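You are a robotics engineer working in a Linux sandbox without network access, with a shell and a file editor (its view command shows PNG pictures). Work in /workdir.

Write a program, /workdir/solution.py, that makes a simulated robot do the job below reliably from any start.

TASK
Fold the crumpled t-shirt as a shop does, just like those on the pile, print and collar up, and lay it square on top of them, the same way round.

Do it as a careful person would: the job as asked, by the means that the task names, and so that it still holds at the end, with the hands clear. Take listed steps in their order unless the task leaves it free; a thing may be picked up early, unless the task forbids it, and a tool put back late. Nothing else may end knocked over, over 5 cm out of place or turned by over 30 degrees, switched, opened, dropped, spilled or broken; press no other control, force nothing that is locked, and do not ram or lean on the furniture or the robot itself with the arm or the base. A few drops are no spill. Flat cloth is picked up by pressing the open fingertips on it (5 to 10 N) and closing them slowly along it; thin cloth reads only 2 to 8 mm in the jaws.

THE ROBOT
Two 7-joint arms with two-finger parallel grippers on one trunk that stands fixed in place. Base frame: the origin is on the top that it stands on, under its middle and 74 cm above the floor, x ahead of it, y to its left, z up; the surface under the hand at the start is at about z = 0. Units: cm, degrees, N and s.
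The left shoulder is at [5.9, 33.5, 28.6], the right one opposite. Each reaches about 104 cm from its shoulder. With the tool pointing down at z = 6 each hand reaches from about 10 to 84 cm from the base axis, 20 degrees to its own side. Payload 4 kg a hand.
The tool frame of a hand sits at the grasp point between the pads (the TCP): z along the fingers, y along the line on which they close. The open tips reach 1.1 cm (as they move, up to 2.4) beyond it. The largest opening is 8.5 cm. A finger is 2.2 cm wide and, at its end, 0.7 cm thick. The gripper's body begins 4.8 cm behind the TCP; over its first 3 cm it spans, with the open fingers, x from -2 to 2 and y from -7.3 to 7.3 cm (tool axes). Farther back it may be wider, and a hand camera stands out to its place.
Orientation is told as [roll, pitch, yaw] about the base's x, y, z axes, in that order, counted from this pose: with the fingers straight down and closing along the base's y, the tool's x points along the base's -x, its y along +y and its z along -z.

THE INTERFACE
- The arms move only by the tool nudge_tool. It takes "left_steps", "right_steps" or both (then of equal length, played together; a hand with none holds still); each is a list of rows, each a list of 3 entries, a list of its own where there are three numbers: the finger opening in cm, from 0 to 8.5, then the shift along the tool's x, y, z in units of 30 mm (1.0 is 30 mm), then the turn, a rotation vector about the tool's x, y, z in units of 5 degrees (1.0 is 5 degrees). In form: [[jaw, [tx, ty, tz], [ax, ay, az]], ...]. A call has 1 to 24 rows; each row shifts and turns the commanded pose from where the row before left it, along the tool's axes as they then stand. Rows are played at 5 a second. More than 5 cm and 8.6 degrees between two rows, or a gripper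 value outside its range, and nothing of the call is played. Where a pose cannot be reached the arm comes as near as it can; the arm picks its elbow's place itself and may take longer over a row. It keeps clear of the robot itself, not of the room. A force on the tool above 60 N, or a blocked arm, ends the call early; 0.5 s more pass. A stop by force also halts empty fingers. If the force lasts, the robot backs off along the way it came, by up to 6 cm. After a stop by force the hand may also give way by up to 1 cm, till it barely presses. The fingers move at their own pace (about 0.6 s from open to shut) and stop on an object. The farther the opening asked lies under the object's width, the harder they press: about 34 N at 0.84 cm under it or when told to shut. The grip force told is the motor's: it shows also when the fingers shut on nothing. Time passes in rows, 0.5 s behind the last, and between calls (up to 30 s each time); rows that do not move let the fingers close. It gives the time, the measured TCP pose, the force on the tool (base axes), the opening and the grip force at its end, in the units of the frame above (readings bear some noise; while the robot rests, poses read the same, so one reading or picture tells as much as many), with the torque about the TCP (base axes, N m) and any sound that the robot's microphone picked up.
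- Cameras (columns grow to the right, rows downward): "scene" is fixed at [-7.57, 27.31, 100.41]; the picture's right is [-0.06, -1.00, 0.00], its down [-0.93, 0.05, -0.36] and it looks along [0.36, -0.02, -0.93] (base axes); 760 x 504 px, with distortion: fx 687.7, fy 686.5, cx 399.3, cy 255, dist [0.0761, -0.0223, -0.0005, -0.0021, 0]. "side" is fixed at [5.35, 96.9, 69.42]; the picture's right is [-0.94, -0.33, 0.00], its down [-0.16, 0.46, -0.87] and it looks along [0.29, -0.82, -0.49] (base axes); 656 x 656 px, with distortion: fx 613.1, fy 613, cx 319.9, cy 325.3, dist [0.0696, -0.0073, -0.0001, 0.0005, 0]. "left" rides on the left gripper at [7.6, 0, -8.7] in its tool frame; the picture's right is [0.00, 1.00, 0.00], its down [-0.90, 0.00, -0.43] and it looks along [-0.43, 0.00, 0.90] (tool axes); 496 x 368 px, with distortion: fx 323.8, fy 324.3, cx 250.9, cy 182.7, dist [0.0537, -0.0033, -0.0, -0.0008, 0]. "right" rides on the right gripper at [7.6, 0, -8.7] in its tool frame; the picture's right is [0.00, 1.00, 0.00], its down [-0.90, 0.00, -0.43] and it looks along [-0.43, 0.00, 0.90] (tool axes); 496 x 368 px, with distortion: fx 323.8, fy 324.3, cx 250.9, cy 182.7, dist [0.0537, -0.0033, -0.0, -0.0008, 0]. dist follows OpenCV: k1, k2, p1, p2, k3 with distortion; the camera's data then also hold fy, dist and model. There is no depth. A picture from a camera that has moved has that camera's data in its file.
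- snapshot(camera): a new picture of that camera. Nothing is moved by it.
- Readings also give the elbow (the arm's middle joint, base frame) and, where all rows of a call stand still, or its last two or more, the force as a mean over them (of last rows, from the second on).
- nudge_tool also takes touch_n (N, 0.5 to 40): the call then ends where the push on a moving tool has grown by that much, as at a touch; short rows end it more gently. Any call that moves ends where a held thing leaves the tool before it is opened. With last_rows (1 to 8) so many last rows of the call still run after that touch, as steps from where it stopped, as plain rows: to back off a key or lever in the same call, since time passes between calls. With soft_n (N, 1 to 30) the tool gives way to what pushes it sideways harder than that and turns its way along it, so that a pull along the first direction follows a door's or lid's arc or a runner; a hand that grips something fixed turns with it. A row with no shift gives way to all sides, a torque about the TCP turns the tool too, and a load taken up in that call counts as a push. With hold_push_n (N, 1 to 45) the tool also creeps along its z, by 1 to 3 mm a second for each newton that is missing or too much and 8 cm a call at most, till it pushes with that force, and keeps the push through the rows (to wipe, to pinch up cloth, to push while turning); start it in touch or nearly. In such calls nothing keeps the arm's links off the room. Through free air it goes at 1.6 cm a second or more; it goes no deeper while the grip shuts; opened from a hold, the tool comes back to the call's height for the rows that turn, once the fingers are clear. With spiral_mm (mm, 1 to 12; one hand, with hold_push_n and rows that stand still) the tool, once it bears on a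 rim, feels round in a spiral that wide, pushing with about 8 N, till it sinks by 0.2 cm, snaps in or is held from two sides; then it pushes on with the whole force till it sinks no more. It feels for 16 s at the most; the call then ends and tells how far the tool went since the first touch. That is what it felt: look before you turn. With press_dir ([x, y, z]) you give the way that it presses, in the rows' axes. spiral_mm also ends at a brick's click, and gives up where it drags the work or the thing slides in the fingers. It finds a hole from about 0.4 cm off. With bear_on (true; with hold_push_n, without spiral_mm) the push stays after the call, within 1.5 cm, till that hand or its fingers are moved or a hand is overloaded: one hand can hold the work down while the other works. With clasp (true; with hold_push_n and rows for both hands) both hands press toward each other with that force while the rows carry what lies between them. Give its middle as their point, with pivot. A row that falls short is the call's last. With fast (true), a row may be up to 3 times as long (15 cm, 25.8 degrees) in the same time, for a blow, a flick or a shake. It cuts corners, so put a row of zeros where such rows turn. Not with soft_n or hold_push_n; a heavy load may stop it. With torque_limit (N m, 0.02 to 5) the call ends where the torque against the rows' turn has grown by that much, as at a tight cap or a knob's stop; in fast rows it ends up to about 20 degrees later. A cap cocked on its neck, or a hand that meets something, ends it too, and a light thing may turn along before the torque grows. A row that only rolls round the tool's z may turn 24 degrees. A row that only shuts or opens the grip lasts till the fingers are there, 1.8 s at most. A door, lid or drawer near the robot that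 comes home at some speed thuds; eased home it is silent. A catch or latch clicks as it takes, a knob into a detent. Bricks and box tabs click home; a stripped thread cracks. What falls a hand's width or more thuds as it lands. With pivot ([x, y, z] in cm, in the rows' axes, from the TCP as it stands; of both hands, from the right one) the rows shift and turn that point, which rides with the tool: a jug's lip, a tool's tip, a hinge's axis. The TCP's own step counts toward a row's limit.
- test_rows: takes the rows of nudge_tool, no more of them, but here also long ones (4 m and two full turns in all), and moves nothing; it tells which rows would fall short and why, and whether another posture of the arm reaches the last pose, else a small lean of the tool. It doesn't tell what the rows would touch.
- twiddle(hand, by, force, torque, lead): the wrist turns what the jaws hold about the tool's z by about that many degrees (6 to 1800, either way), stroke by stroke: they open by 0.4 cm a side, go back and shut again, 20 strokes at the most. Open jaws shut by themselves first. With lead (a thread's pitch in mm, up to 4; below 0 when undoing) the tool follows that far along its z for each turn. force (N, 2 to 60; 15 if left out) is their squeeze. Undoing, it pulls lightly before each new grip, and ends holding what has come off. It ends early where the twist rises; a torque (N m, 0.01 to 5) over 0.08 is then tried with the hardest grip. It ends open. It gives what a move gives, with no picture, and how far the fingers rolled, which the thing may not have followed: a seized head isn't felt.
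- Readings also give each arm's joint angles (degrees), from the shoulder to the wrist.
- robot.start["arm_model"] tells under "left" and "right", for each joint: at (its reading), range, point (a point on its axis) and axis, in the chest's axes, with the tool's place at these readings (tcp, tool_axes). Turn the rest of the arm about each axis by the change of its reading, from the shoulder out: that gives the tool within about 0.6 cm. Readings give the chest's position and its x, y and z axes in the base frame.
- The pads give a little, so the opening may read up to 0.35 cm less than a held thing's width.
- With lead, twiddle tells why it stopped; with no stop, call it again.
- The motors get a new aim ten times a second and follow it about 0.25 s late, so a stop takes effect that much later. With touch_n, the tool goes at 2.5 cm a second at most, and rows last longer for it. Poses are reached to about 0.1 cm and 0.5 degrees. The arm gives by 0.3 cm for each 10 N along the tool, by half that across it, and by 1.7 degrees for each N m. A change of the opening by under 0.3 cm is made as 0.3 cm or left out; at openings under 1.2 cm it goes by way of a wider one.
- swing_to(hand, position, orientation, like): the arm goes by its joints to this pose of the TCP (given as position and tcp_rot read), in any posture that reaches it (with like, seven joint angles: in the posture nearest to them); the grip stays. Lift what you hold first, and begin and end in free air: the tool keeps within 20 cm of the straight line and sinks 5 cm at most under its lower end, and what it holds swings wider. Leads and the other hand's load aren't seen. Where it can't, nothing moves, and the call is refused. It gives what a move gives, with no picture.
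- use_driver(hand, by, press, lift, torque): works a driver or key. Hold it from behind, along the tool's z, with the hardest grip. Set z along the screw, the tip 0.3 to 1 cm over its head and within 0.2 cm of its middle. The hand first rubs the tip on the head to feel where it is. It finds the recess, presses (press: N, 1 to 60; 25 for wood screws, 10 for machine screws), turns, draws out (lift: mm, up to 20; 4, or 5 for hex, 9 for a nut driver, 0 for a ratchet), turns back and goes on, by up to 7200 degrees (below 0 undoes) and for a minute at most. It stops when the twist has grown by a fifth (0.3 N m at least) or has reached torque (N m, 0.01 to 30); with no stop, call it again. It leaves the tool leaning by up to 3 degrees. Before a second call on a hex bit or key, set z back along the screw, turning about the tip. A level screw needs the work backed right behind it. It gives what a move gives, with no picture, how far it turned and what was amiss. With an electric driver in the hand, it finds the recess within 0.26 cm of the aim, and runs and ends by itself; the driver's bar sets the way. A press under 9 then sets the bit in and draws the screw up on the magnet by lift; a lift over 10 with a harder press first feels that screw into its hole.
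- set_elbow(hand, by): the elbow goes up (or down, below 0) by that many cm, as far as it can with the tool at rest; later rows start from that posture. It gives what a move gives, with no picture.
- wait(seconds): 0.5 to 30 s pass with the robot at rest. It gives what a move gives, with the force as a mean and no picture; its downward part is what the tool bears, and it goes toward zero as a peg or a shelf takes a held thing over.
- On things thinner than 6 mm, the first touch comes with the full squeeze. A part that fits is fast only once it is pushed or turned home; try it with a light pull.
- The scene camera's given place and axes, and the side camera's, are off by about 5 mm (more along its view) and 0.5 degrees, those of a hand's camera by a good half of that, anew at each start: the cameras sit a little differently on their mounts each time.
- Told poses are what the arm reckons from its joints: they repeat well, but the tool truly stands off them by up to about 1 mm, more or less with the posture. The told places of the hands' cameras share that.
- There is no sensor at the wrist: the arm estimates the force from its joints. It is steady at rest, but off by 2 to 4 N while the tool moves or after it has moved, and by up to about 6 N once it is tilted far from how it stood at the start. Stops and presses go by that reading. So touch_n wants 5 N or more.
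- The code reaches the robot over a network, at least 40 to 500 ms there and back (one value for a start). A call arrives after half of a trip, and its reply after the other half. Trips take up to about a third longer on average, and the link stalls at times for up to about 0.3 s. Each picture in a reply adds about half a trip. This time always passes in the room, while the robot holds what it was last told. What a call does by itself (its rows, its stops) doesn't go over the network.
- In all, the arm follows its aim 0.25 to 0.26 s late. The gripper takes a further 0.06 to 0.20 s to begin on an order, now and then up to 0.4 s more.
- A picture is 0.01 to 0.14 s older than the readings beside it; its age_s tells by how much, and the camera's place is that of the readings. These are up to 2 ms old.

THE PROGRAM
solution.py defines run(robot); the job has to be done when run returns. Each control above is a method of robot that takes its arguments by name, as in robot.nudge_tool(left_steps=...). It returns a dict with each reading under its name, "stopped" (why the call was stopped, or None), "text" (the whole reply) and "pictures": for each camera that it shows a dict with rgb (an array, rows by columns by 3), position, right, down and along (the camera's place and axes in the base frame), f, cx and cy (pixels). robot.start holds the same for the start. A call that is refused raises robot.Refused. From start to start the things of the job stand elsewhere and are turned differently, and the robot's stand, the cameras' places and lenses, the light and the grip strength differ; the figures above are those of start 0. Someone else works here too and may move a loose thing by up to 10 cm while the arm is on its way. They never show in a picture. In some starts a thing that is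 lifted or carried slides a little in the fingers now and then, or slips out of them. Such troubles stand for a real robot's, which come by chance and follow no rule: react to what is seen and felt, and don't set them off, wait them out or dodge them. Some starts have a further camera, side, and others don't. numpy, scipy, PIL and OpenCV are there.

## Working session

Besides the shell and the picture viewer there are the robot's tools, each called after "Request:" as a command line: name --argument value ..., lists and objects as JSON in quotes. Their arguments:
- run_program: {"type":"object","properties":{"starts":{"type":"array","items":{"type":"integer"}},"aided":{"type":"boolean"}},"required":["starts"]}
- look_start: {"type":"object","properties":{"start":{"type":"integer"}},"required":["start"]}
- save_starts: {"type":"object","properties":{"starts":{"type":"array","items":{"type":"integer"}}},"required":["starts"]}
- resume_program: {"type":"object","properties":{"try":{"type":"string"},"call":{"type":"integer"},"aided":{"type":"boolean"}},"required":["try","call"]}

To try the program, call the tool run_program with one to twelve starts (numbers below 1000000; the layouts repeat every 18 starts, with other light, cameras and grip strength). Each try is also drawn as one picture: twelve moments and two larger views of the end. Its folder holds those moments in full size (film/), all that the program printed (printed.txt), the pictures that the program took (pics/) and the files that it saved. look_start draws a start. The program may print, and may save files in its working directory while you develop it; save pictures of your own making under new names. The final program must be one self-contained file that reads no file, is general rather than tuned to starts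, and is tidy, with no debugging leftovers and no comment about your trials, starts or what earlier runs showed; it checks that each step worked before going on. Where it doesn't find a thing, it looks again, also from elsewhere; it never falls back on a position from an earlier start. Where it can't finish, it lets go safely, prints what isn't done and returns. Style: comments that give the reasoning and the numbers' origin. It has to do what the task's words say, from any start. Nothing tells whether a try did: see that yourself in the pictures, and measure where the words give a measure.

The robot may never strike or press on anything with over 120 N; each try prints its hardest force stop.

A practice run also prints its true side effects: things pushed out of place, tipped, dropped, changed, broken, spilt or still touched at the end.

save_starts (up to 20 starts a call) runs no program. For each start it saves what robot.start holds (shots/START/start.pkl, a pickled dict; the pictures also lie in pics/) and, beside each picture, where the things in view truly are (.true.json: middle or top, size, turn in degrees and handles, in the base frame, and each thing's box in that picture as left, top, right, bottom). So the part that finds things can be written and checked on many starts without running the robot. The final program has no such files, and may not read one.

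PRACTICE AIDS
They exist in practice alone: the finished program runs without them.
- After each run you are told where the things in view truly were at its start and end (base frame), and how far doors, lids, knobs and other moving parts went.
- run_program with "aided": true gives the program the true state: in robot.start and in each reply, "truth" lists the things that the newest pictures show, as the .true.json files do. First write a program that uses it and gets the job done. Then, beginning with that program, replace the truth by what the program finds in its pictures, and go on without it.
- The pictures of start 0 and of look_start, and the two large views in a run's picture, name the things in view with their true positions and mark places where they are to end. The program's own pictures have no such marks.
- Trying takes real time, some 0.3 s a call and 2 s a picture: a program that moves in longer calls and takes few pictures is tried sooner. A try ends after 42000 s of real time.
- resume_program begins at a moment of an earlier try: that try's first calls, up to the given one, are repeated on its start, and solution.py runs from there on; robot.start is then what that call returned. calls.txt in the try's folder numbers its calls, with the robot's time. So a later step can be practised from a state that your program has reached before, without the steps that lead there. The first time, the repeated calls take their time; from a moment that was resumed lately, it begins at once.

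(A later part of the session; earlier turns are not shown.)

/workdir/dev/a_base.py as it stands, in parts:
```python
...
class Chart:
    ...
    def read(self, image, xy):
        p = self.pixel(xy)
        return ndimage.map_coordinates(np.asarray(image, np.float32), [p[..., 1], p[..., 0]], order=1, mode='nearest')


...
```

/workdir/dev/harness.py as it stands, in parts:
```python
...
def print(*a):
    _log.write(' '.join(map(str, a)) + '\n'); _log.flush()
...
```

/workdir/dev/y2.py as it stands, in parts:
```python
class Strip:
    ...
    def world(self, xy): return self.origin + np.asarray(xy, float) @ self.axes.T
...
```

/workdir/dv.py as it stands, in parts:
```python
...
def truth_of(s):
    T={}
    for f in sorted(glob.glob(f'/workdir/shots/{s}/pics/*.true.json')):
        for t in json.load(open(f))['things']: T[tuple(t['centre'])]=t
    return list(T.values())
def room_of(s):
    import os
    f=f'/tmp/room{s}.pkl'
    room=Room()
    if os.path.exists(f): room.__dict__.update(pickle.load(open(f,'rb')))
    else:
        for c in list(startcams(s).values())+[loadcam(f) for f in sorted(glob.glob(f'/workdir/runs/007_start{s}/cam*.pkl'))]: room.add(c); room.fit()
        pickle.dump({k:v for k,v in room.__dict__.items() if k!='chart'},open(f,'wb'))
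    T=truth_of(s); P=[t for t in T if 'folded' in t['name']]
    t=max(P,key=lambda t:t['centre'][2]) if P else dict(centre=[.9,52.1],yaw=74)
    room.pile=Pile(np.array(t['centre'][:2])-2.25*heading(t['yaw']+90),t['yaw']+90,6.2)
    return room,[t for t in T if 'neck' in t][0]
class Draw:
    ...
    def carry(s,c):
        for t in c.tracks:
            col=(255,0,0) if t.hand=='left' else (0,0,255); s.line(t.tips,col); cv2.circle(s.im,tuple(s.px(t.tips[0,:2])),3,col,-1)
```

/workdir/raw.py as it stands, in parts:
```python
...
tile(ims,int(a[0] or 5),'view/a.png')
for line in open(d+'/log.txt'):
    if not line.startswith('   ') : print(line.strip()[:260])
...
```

View /workdir/view/b.png

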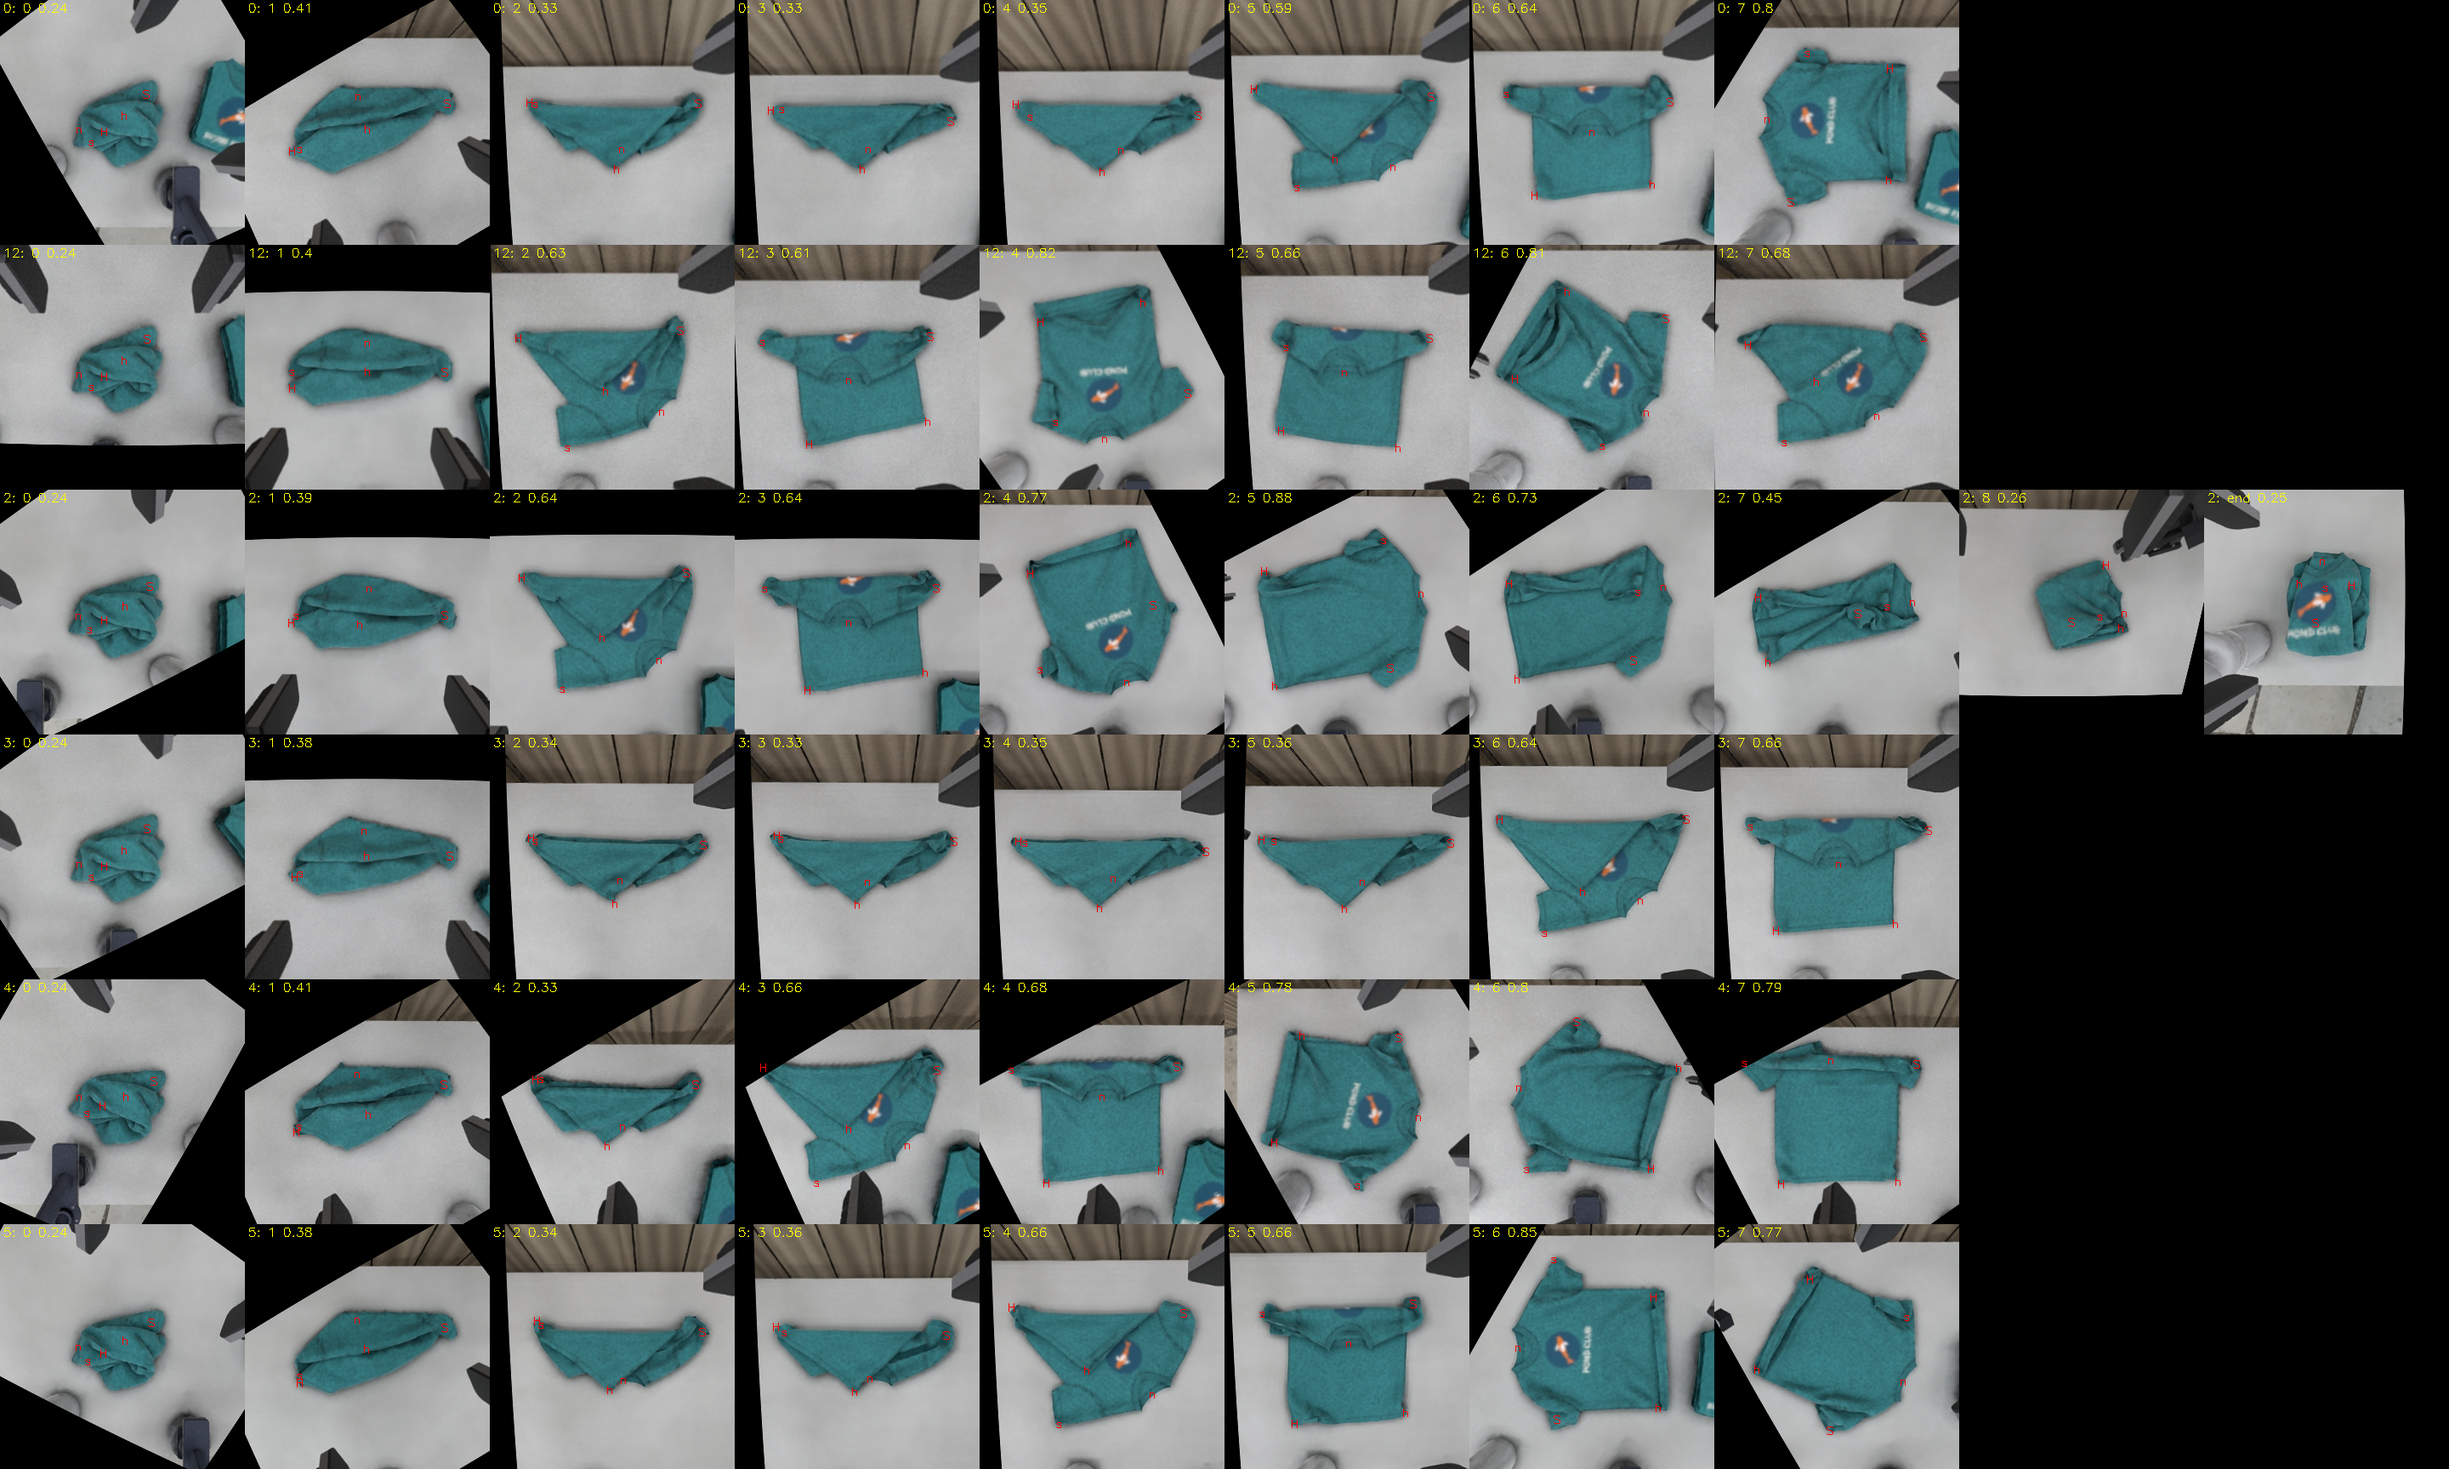

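View /workdir/view/a.png

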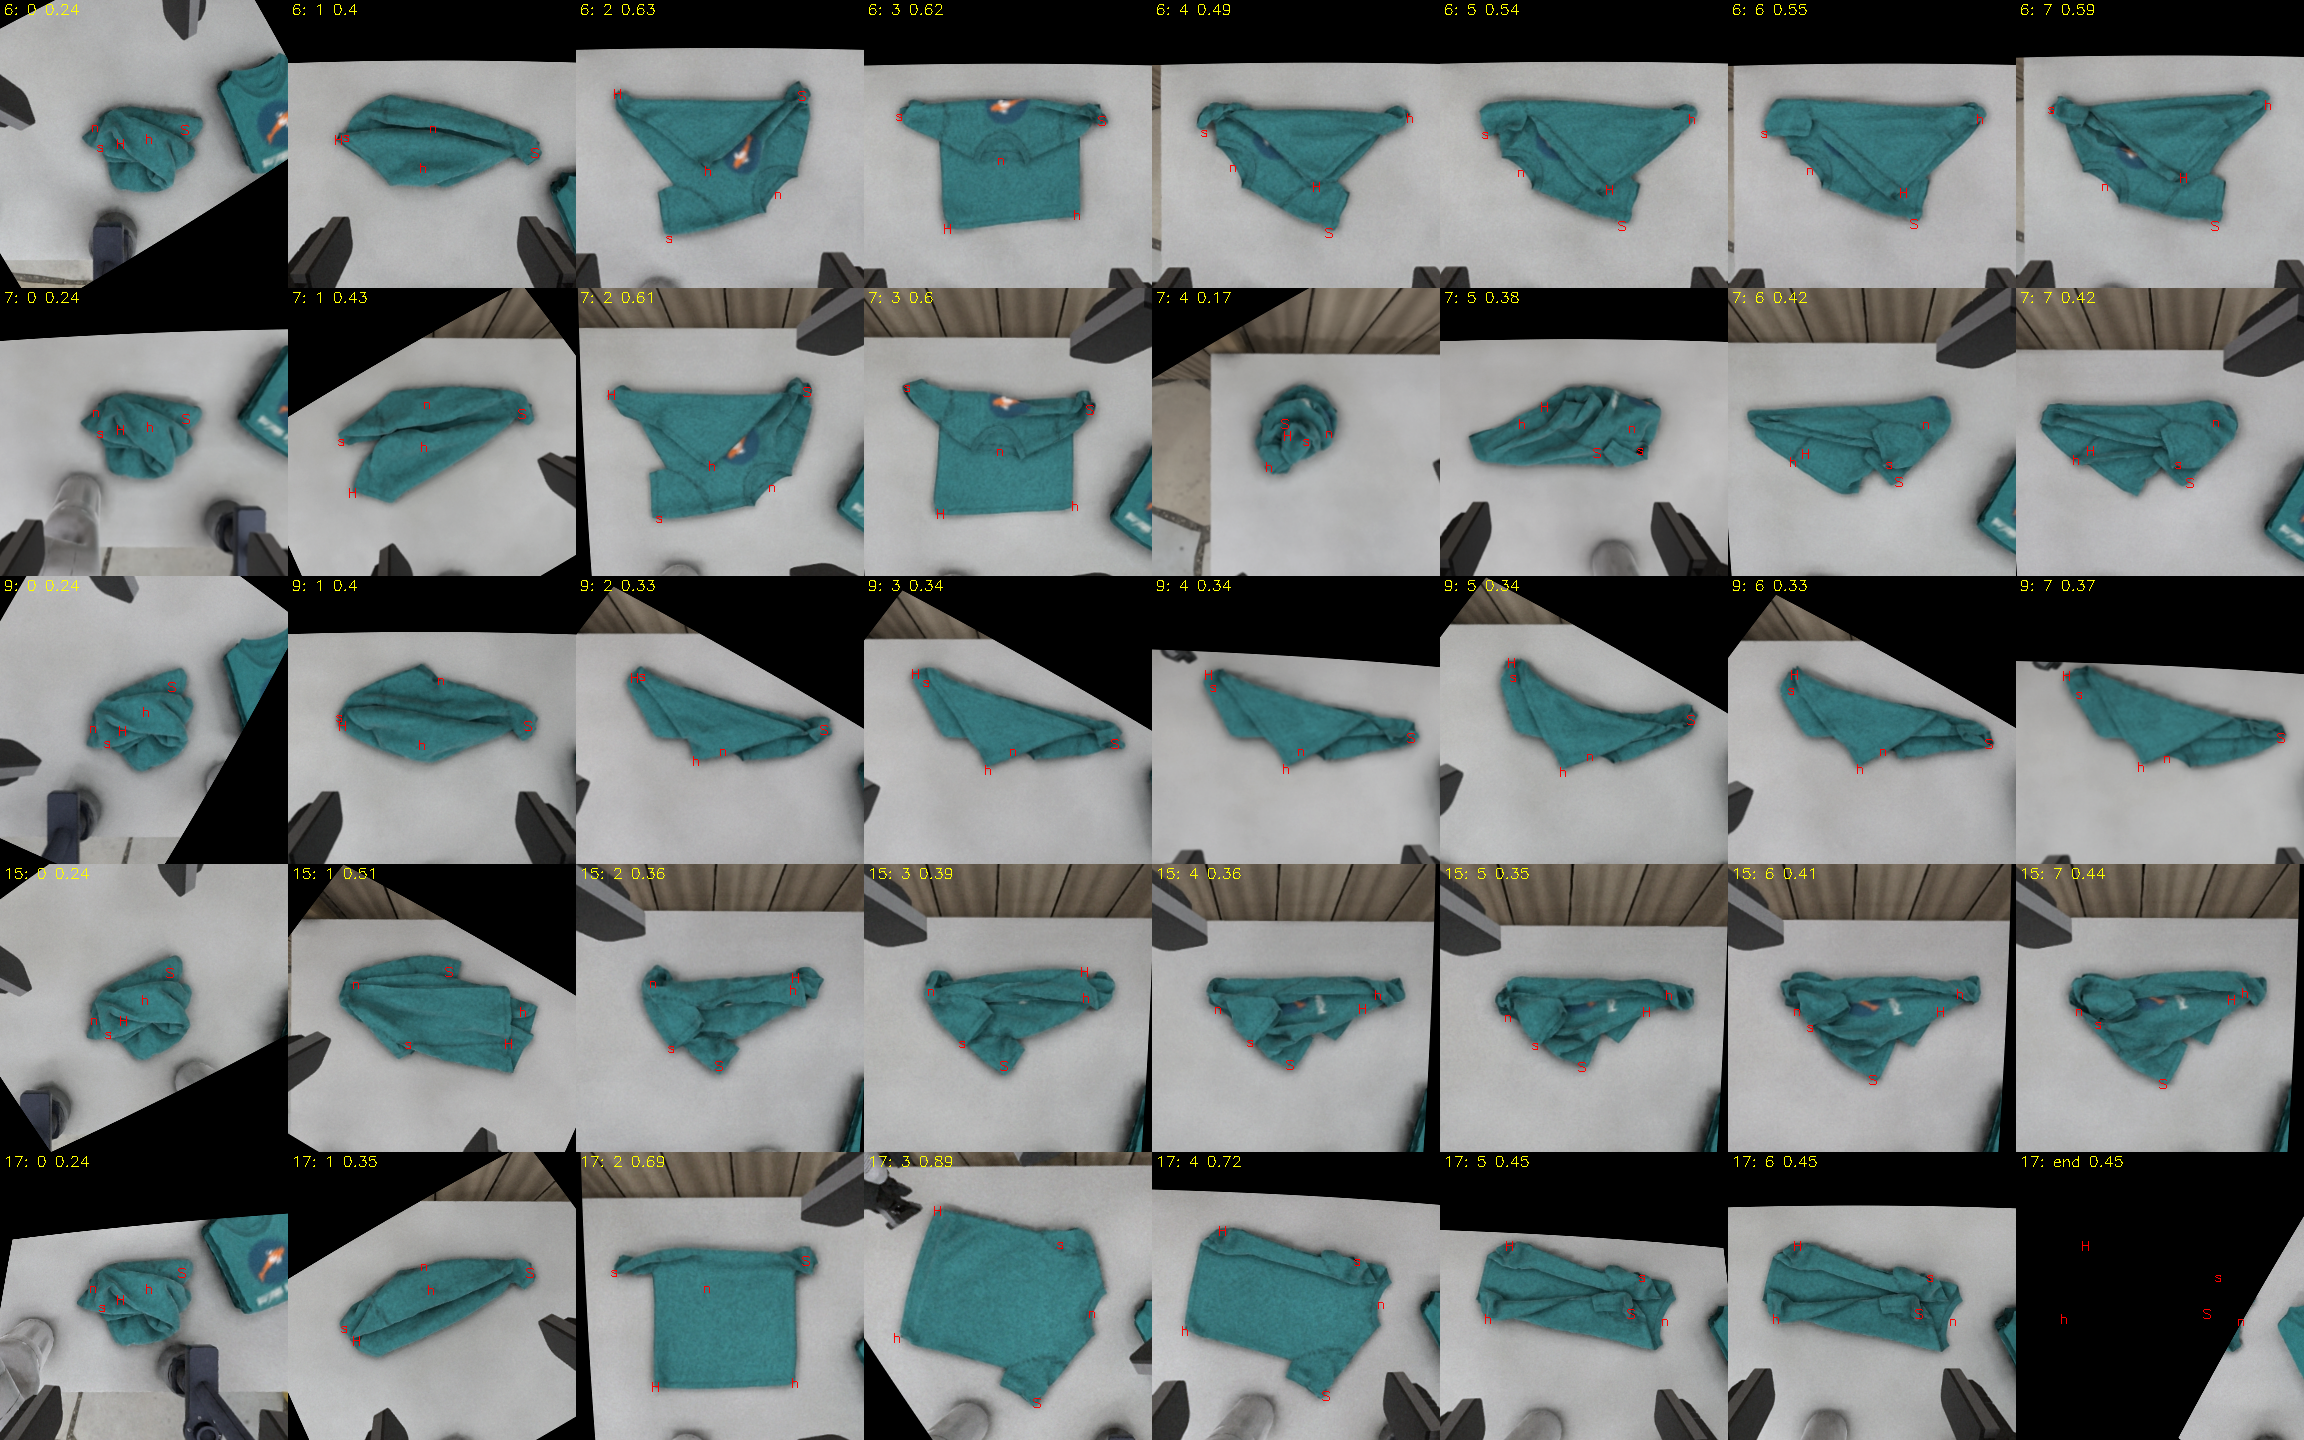

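```bash
cd /workdir
python3 - <<'E'
from dv import *
import re
for s in range(18):
    room,t=room_of(s); n,o=room.sides[room.back]
    P=room.pile.world([(-9.45,8.8),(-5.2,11.45),(5.2,11.45),(9.45,8.8)])
    print(s,'corridor %.1f'%(o+1-(P@n).max()),end='; ')
print()
for d in sorted(glob.glob('runs/00[89]_*')):
    s=int(d.split('start')[1]); fs=sorted(glob.glob(d+'/cam*.pkl'))
    if not fs: continue
    P=[];H=[]
    for f in fs:
        T=pickle.load(open(f,'rb'))['truth'] or []
        P+=[t['centre'][:2] for t in T if 'folded' in t['name'] and t['centre'][2]>5]; H+=[t['centre'][:2] for t in T if 'neck' in t]
    h0=[t for t in truth_of(s%18) if 'neck' in t][0]['centre'][:2]
    L=open(d+'/log.txt').read(); g=[re.findall(r'gap ([\d.]+)',b.split('#')[0]) for b in L.split("'hold_push_n': 7}")[1:]]
    print(d[5:],'pile moved %.1f'%np.linalg.norm(np.ptp(P,axis=0)),'heap moved %.1f'%np.linalg.norm(np.subtract(H[0],h0)),g[:4])
E
cat fake.py
```

```text
0 corridor 25.3; 1 corridor 37.5; 2 corridor 34.7; 3 corridor 22.8; 4 corridor 27.0; 5 corridor 22.4; 6 corridor 23.5; 7 corridor 22.8; 8 corridor 21.5; 9 corridor 24.3; 10 corridor 35.9; 11 corridor 24.3; 12 corridor 24.7; 13 corridor 34.2; 14 corridor 26.5; 15 corridor 35.9; 16 corridor 24.0; 17 corridor 24.7; 
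008_start0 pile moved 0.0 heap moved 0.0 [['0.84'], ['0.37', '0.68'], ['0.15', '0.65'], ['0.37', '0.19']]
008_start12 pile moved 0.0 heap moved 0.0 [['0.88'], ['0.36', '0.84'], ['0.32', '0.2'], ['0.84', '0.2']]
008_start15 pile moved 0.0 heap moved 0.0 [['0.64'], ['0.32', '0.87'], ['0.81', '0.72'], ['0.0', '0.35']]
008_start17 pile moved 0.0 heap moved 0.0 [['0.8'], ['0.32', '0.8'], ['0.32', '0.88']]
008_start2 pile moved 0.0 heap moved 0.0 [['0.64'], ['0.2', '0.84'], ['0.2', '0.28'], ['0.76', '0.2']]
008_start3 pile moved 0.0 heap moved 0.0 [['0.64'], ['0.29', '0.64'], ['0.33', '0.84']]
008_start30 pile moved 0.0 heap moved 0.0 [['0.64'], ['0.72', '0.36'], ['0.24', '0.48'], ['0.6', '0.52']]
008_start4 pile moved 0.0 heap moved 0.0 [['0.65'], ['0.53', '0.83'], ['0.36', '0.71'], ['0.32', '0.24']]
008_start5 pile moved 0.0 heap moved 0.0 [['0.72'], ['0.3', '0.8'], ['0.46', '0.8'], ['0.72', '0.23']]
008_start6 pile moved 0.0 heap moved 0.0 [['0.68'], ['0.44', '0.76'], ['0.32', '0.32'], ['0.32', '0.32']]
008_start7 pile moved 0.0 heap moved 0.0 [['0.84'], ['0.68', '0.68'], ['0.32', '0.2'], ['0.6', '0.88']]
008_start9 pile moved 0.0 heap moved 0.0 [['0.72'], ['0.4', '0.76'], ['0.0', '0.36'], ['0.2', '0.36']]
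009_start0 pile moved 0.0 heap moved 0.0 [['0.87'], ['0.84', '0.84'], ['0.59', '0.87'], ['0.81', '0.81']]
009_start12 pile moved 0.0 heap moved 0.0 [['0.64'], ['0.8', '0.72'], ['0.28', '0.56'], ['0.76', '0.8']]
009_start15 pile moved 0.0 heap moved 0.0 [['0.84'], ['0.41', '0.49'], ['0.55', '0.32'], ['0.41', '0.32']]
009_start17 pile moved 0.0 heap moved 0.0 [['0.76'], ['0.4', '0.8'], ['0.28', '0.2'], ['0.84', '0.72']]
009_start2 pile moved 0.0 heap moved 0.0 [['0.76'], ['0.72', '0.6'], ['0.24', '0.68'], ['0.32', '0.4']]
009_start3 pile moved 0.0 heap moved 0.0 [['0.84'], ['0.88', '0.84'], ['0.84', '0.79'], ['0.88', '0.77']]
009_start4 pile moved 0.0 heap moved 0.0 [['0.77'], ['0.68', '0.77'], ['0.65', '0.59'], ['0.44', '0.59']]
009_start5 pile moved 0.0 heap moved 0.0 [['0.68'], ['0.72', '0.72'], ['0.68', '0.72'], ['0.68', '0.72']]
009_start6 pile moved 0.0 heap moved 0.0 [['0.76'], ['0.48', '0.88'], ['0.24', '0.76'], ['0.68', '0.24']]
009_start7 pile moved 0.0 heap moved 0.0 [['0.68'], ['0.36', '0.76'], ['0.36', '0.76'], ['0.4', '0.4']]
009_start9 pile moved 0.0 heap moved 0.0 [['0.72'], ['0.84', '0.88'], ['0.64', '0.56'], ['0.76', '0.84']]
"""kinematic stand-in for quick offline checks of the planning code"""
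import pickle,json,numpy as np,glob,sys,os
class Fake:
    class Refused(Exception): pass
    def __init__(s,i,G):
        s.G=G; s.start=pickle.load(open(f'/workdir/shots/{i}/start.pkl','rb')); s.st=dict(s.start)
        T={}
        for f in sorted(glob.glob(f'/workdir/shots/{i}/pics/*.true.json')):
            for t in json.load(open(f))['things']: T[tuple(t['centre'])]=t
        s.start['truth']=list(T.values()); s.st['text']=''
    def _set(s,h,p,R,q):
        s.st=dict(s.st); s.st[h+'_position']=np.round(p,2).tolist(); s.st[h+'_tcp_rot']=s.G['told_angles'](R).round(1).tolist(); s.st[h+'_joint angles']=list(q)
    def swing_to(s,hand,position,orientation,like):
        s._set(hand,position,s.G['tool'](orientation[2],orientation[1],orientation[0]),like); return s.st
    def nudge_tool(s,**kw):
        G=s.G
        for h in('left','right'):
            if h+'_steps' in kw:
                r=s.st[h+'_tcp_rot']; p=np.array(s.st[h+'_position']); R=G['tool'](r[2],r[1],r[0])
                for j,t,a in kw[h+'_steps']:
                    p=p+R@np.array(t)*3; R=R@G['Rotation'].from_rotvec(np.array(a)*5,degrees=True).as_matrix()
                s._set(h,p,R,G['inverse'](h,p,R)); s.st[h+'_finger_gap']=max(j,.4)
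        return s.st
    def wait(s,seconds): return s.st
    def snapshot(s,camera):
        cam=dict(s.start['pictures'][camera]); cam['rgb']=cam['rgb']*0+1
        if camera in('left','right'):
            r=s.st[camera+'_tcp_rot']; R=s.G['tool'](r[2],r[1],r[0]); cam.update(position=s.st[camera+'_position']+R@s.G['LENS'],right=R[:,1],down=R@(-.902,0,-.431),along=R@(-.431,0,.902))
        return {'pictures':{camera:cam}}
if __name__=='__main__':
    os.makedirs('/tmp/fk',exist_ok=True); os.chdir('/tmp/fk')
    for i in map(int,sys.argv[1:]):
        G={}; exec(open('/workdir/solution.py').read(),G); G['run'](Fake(i,G)); print('==',i); os.system("grep -v '^        ' log.txt | cut -c1-150")
```

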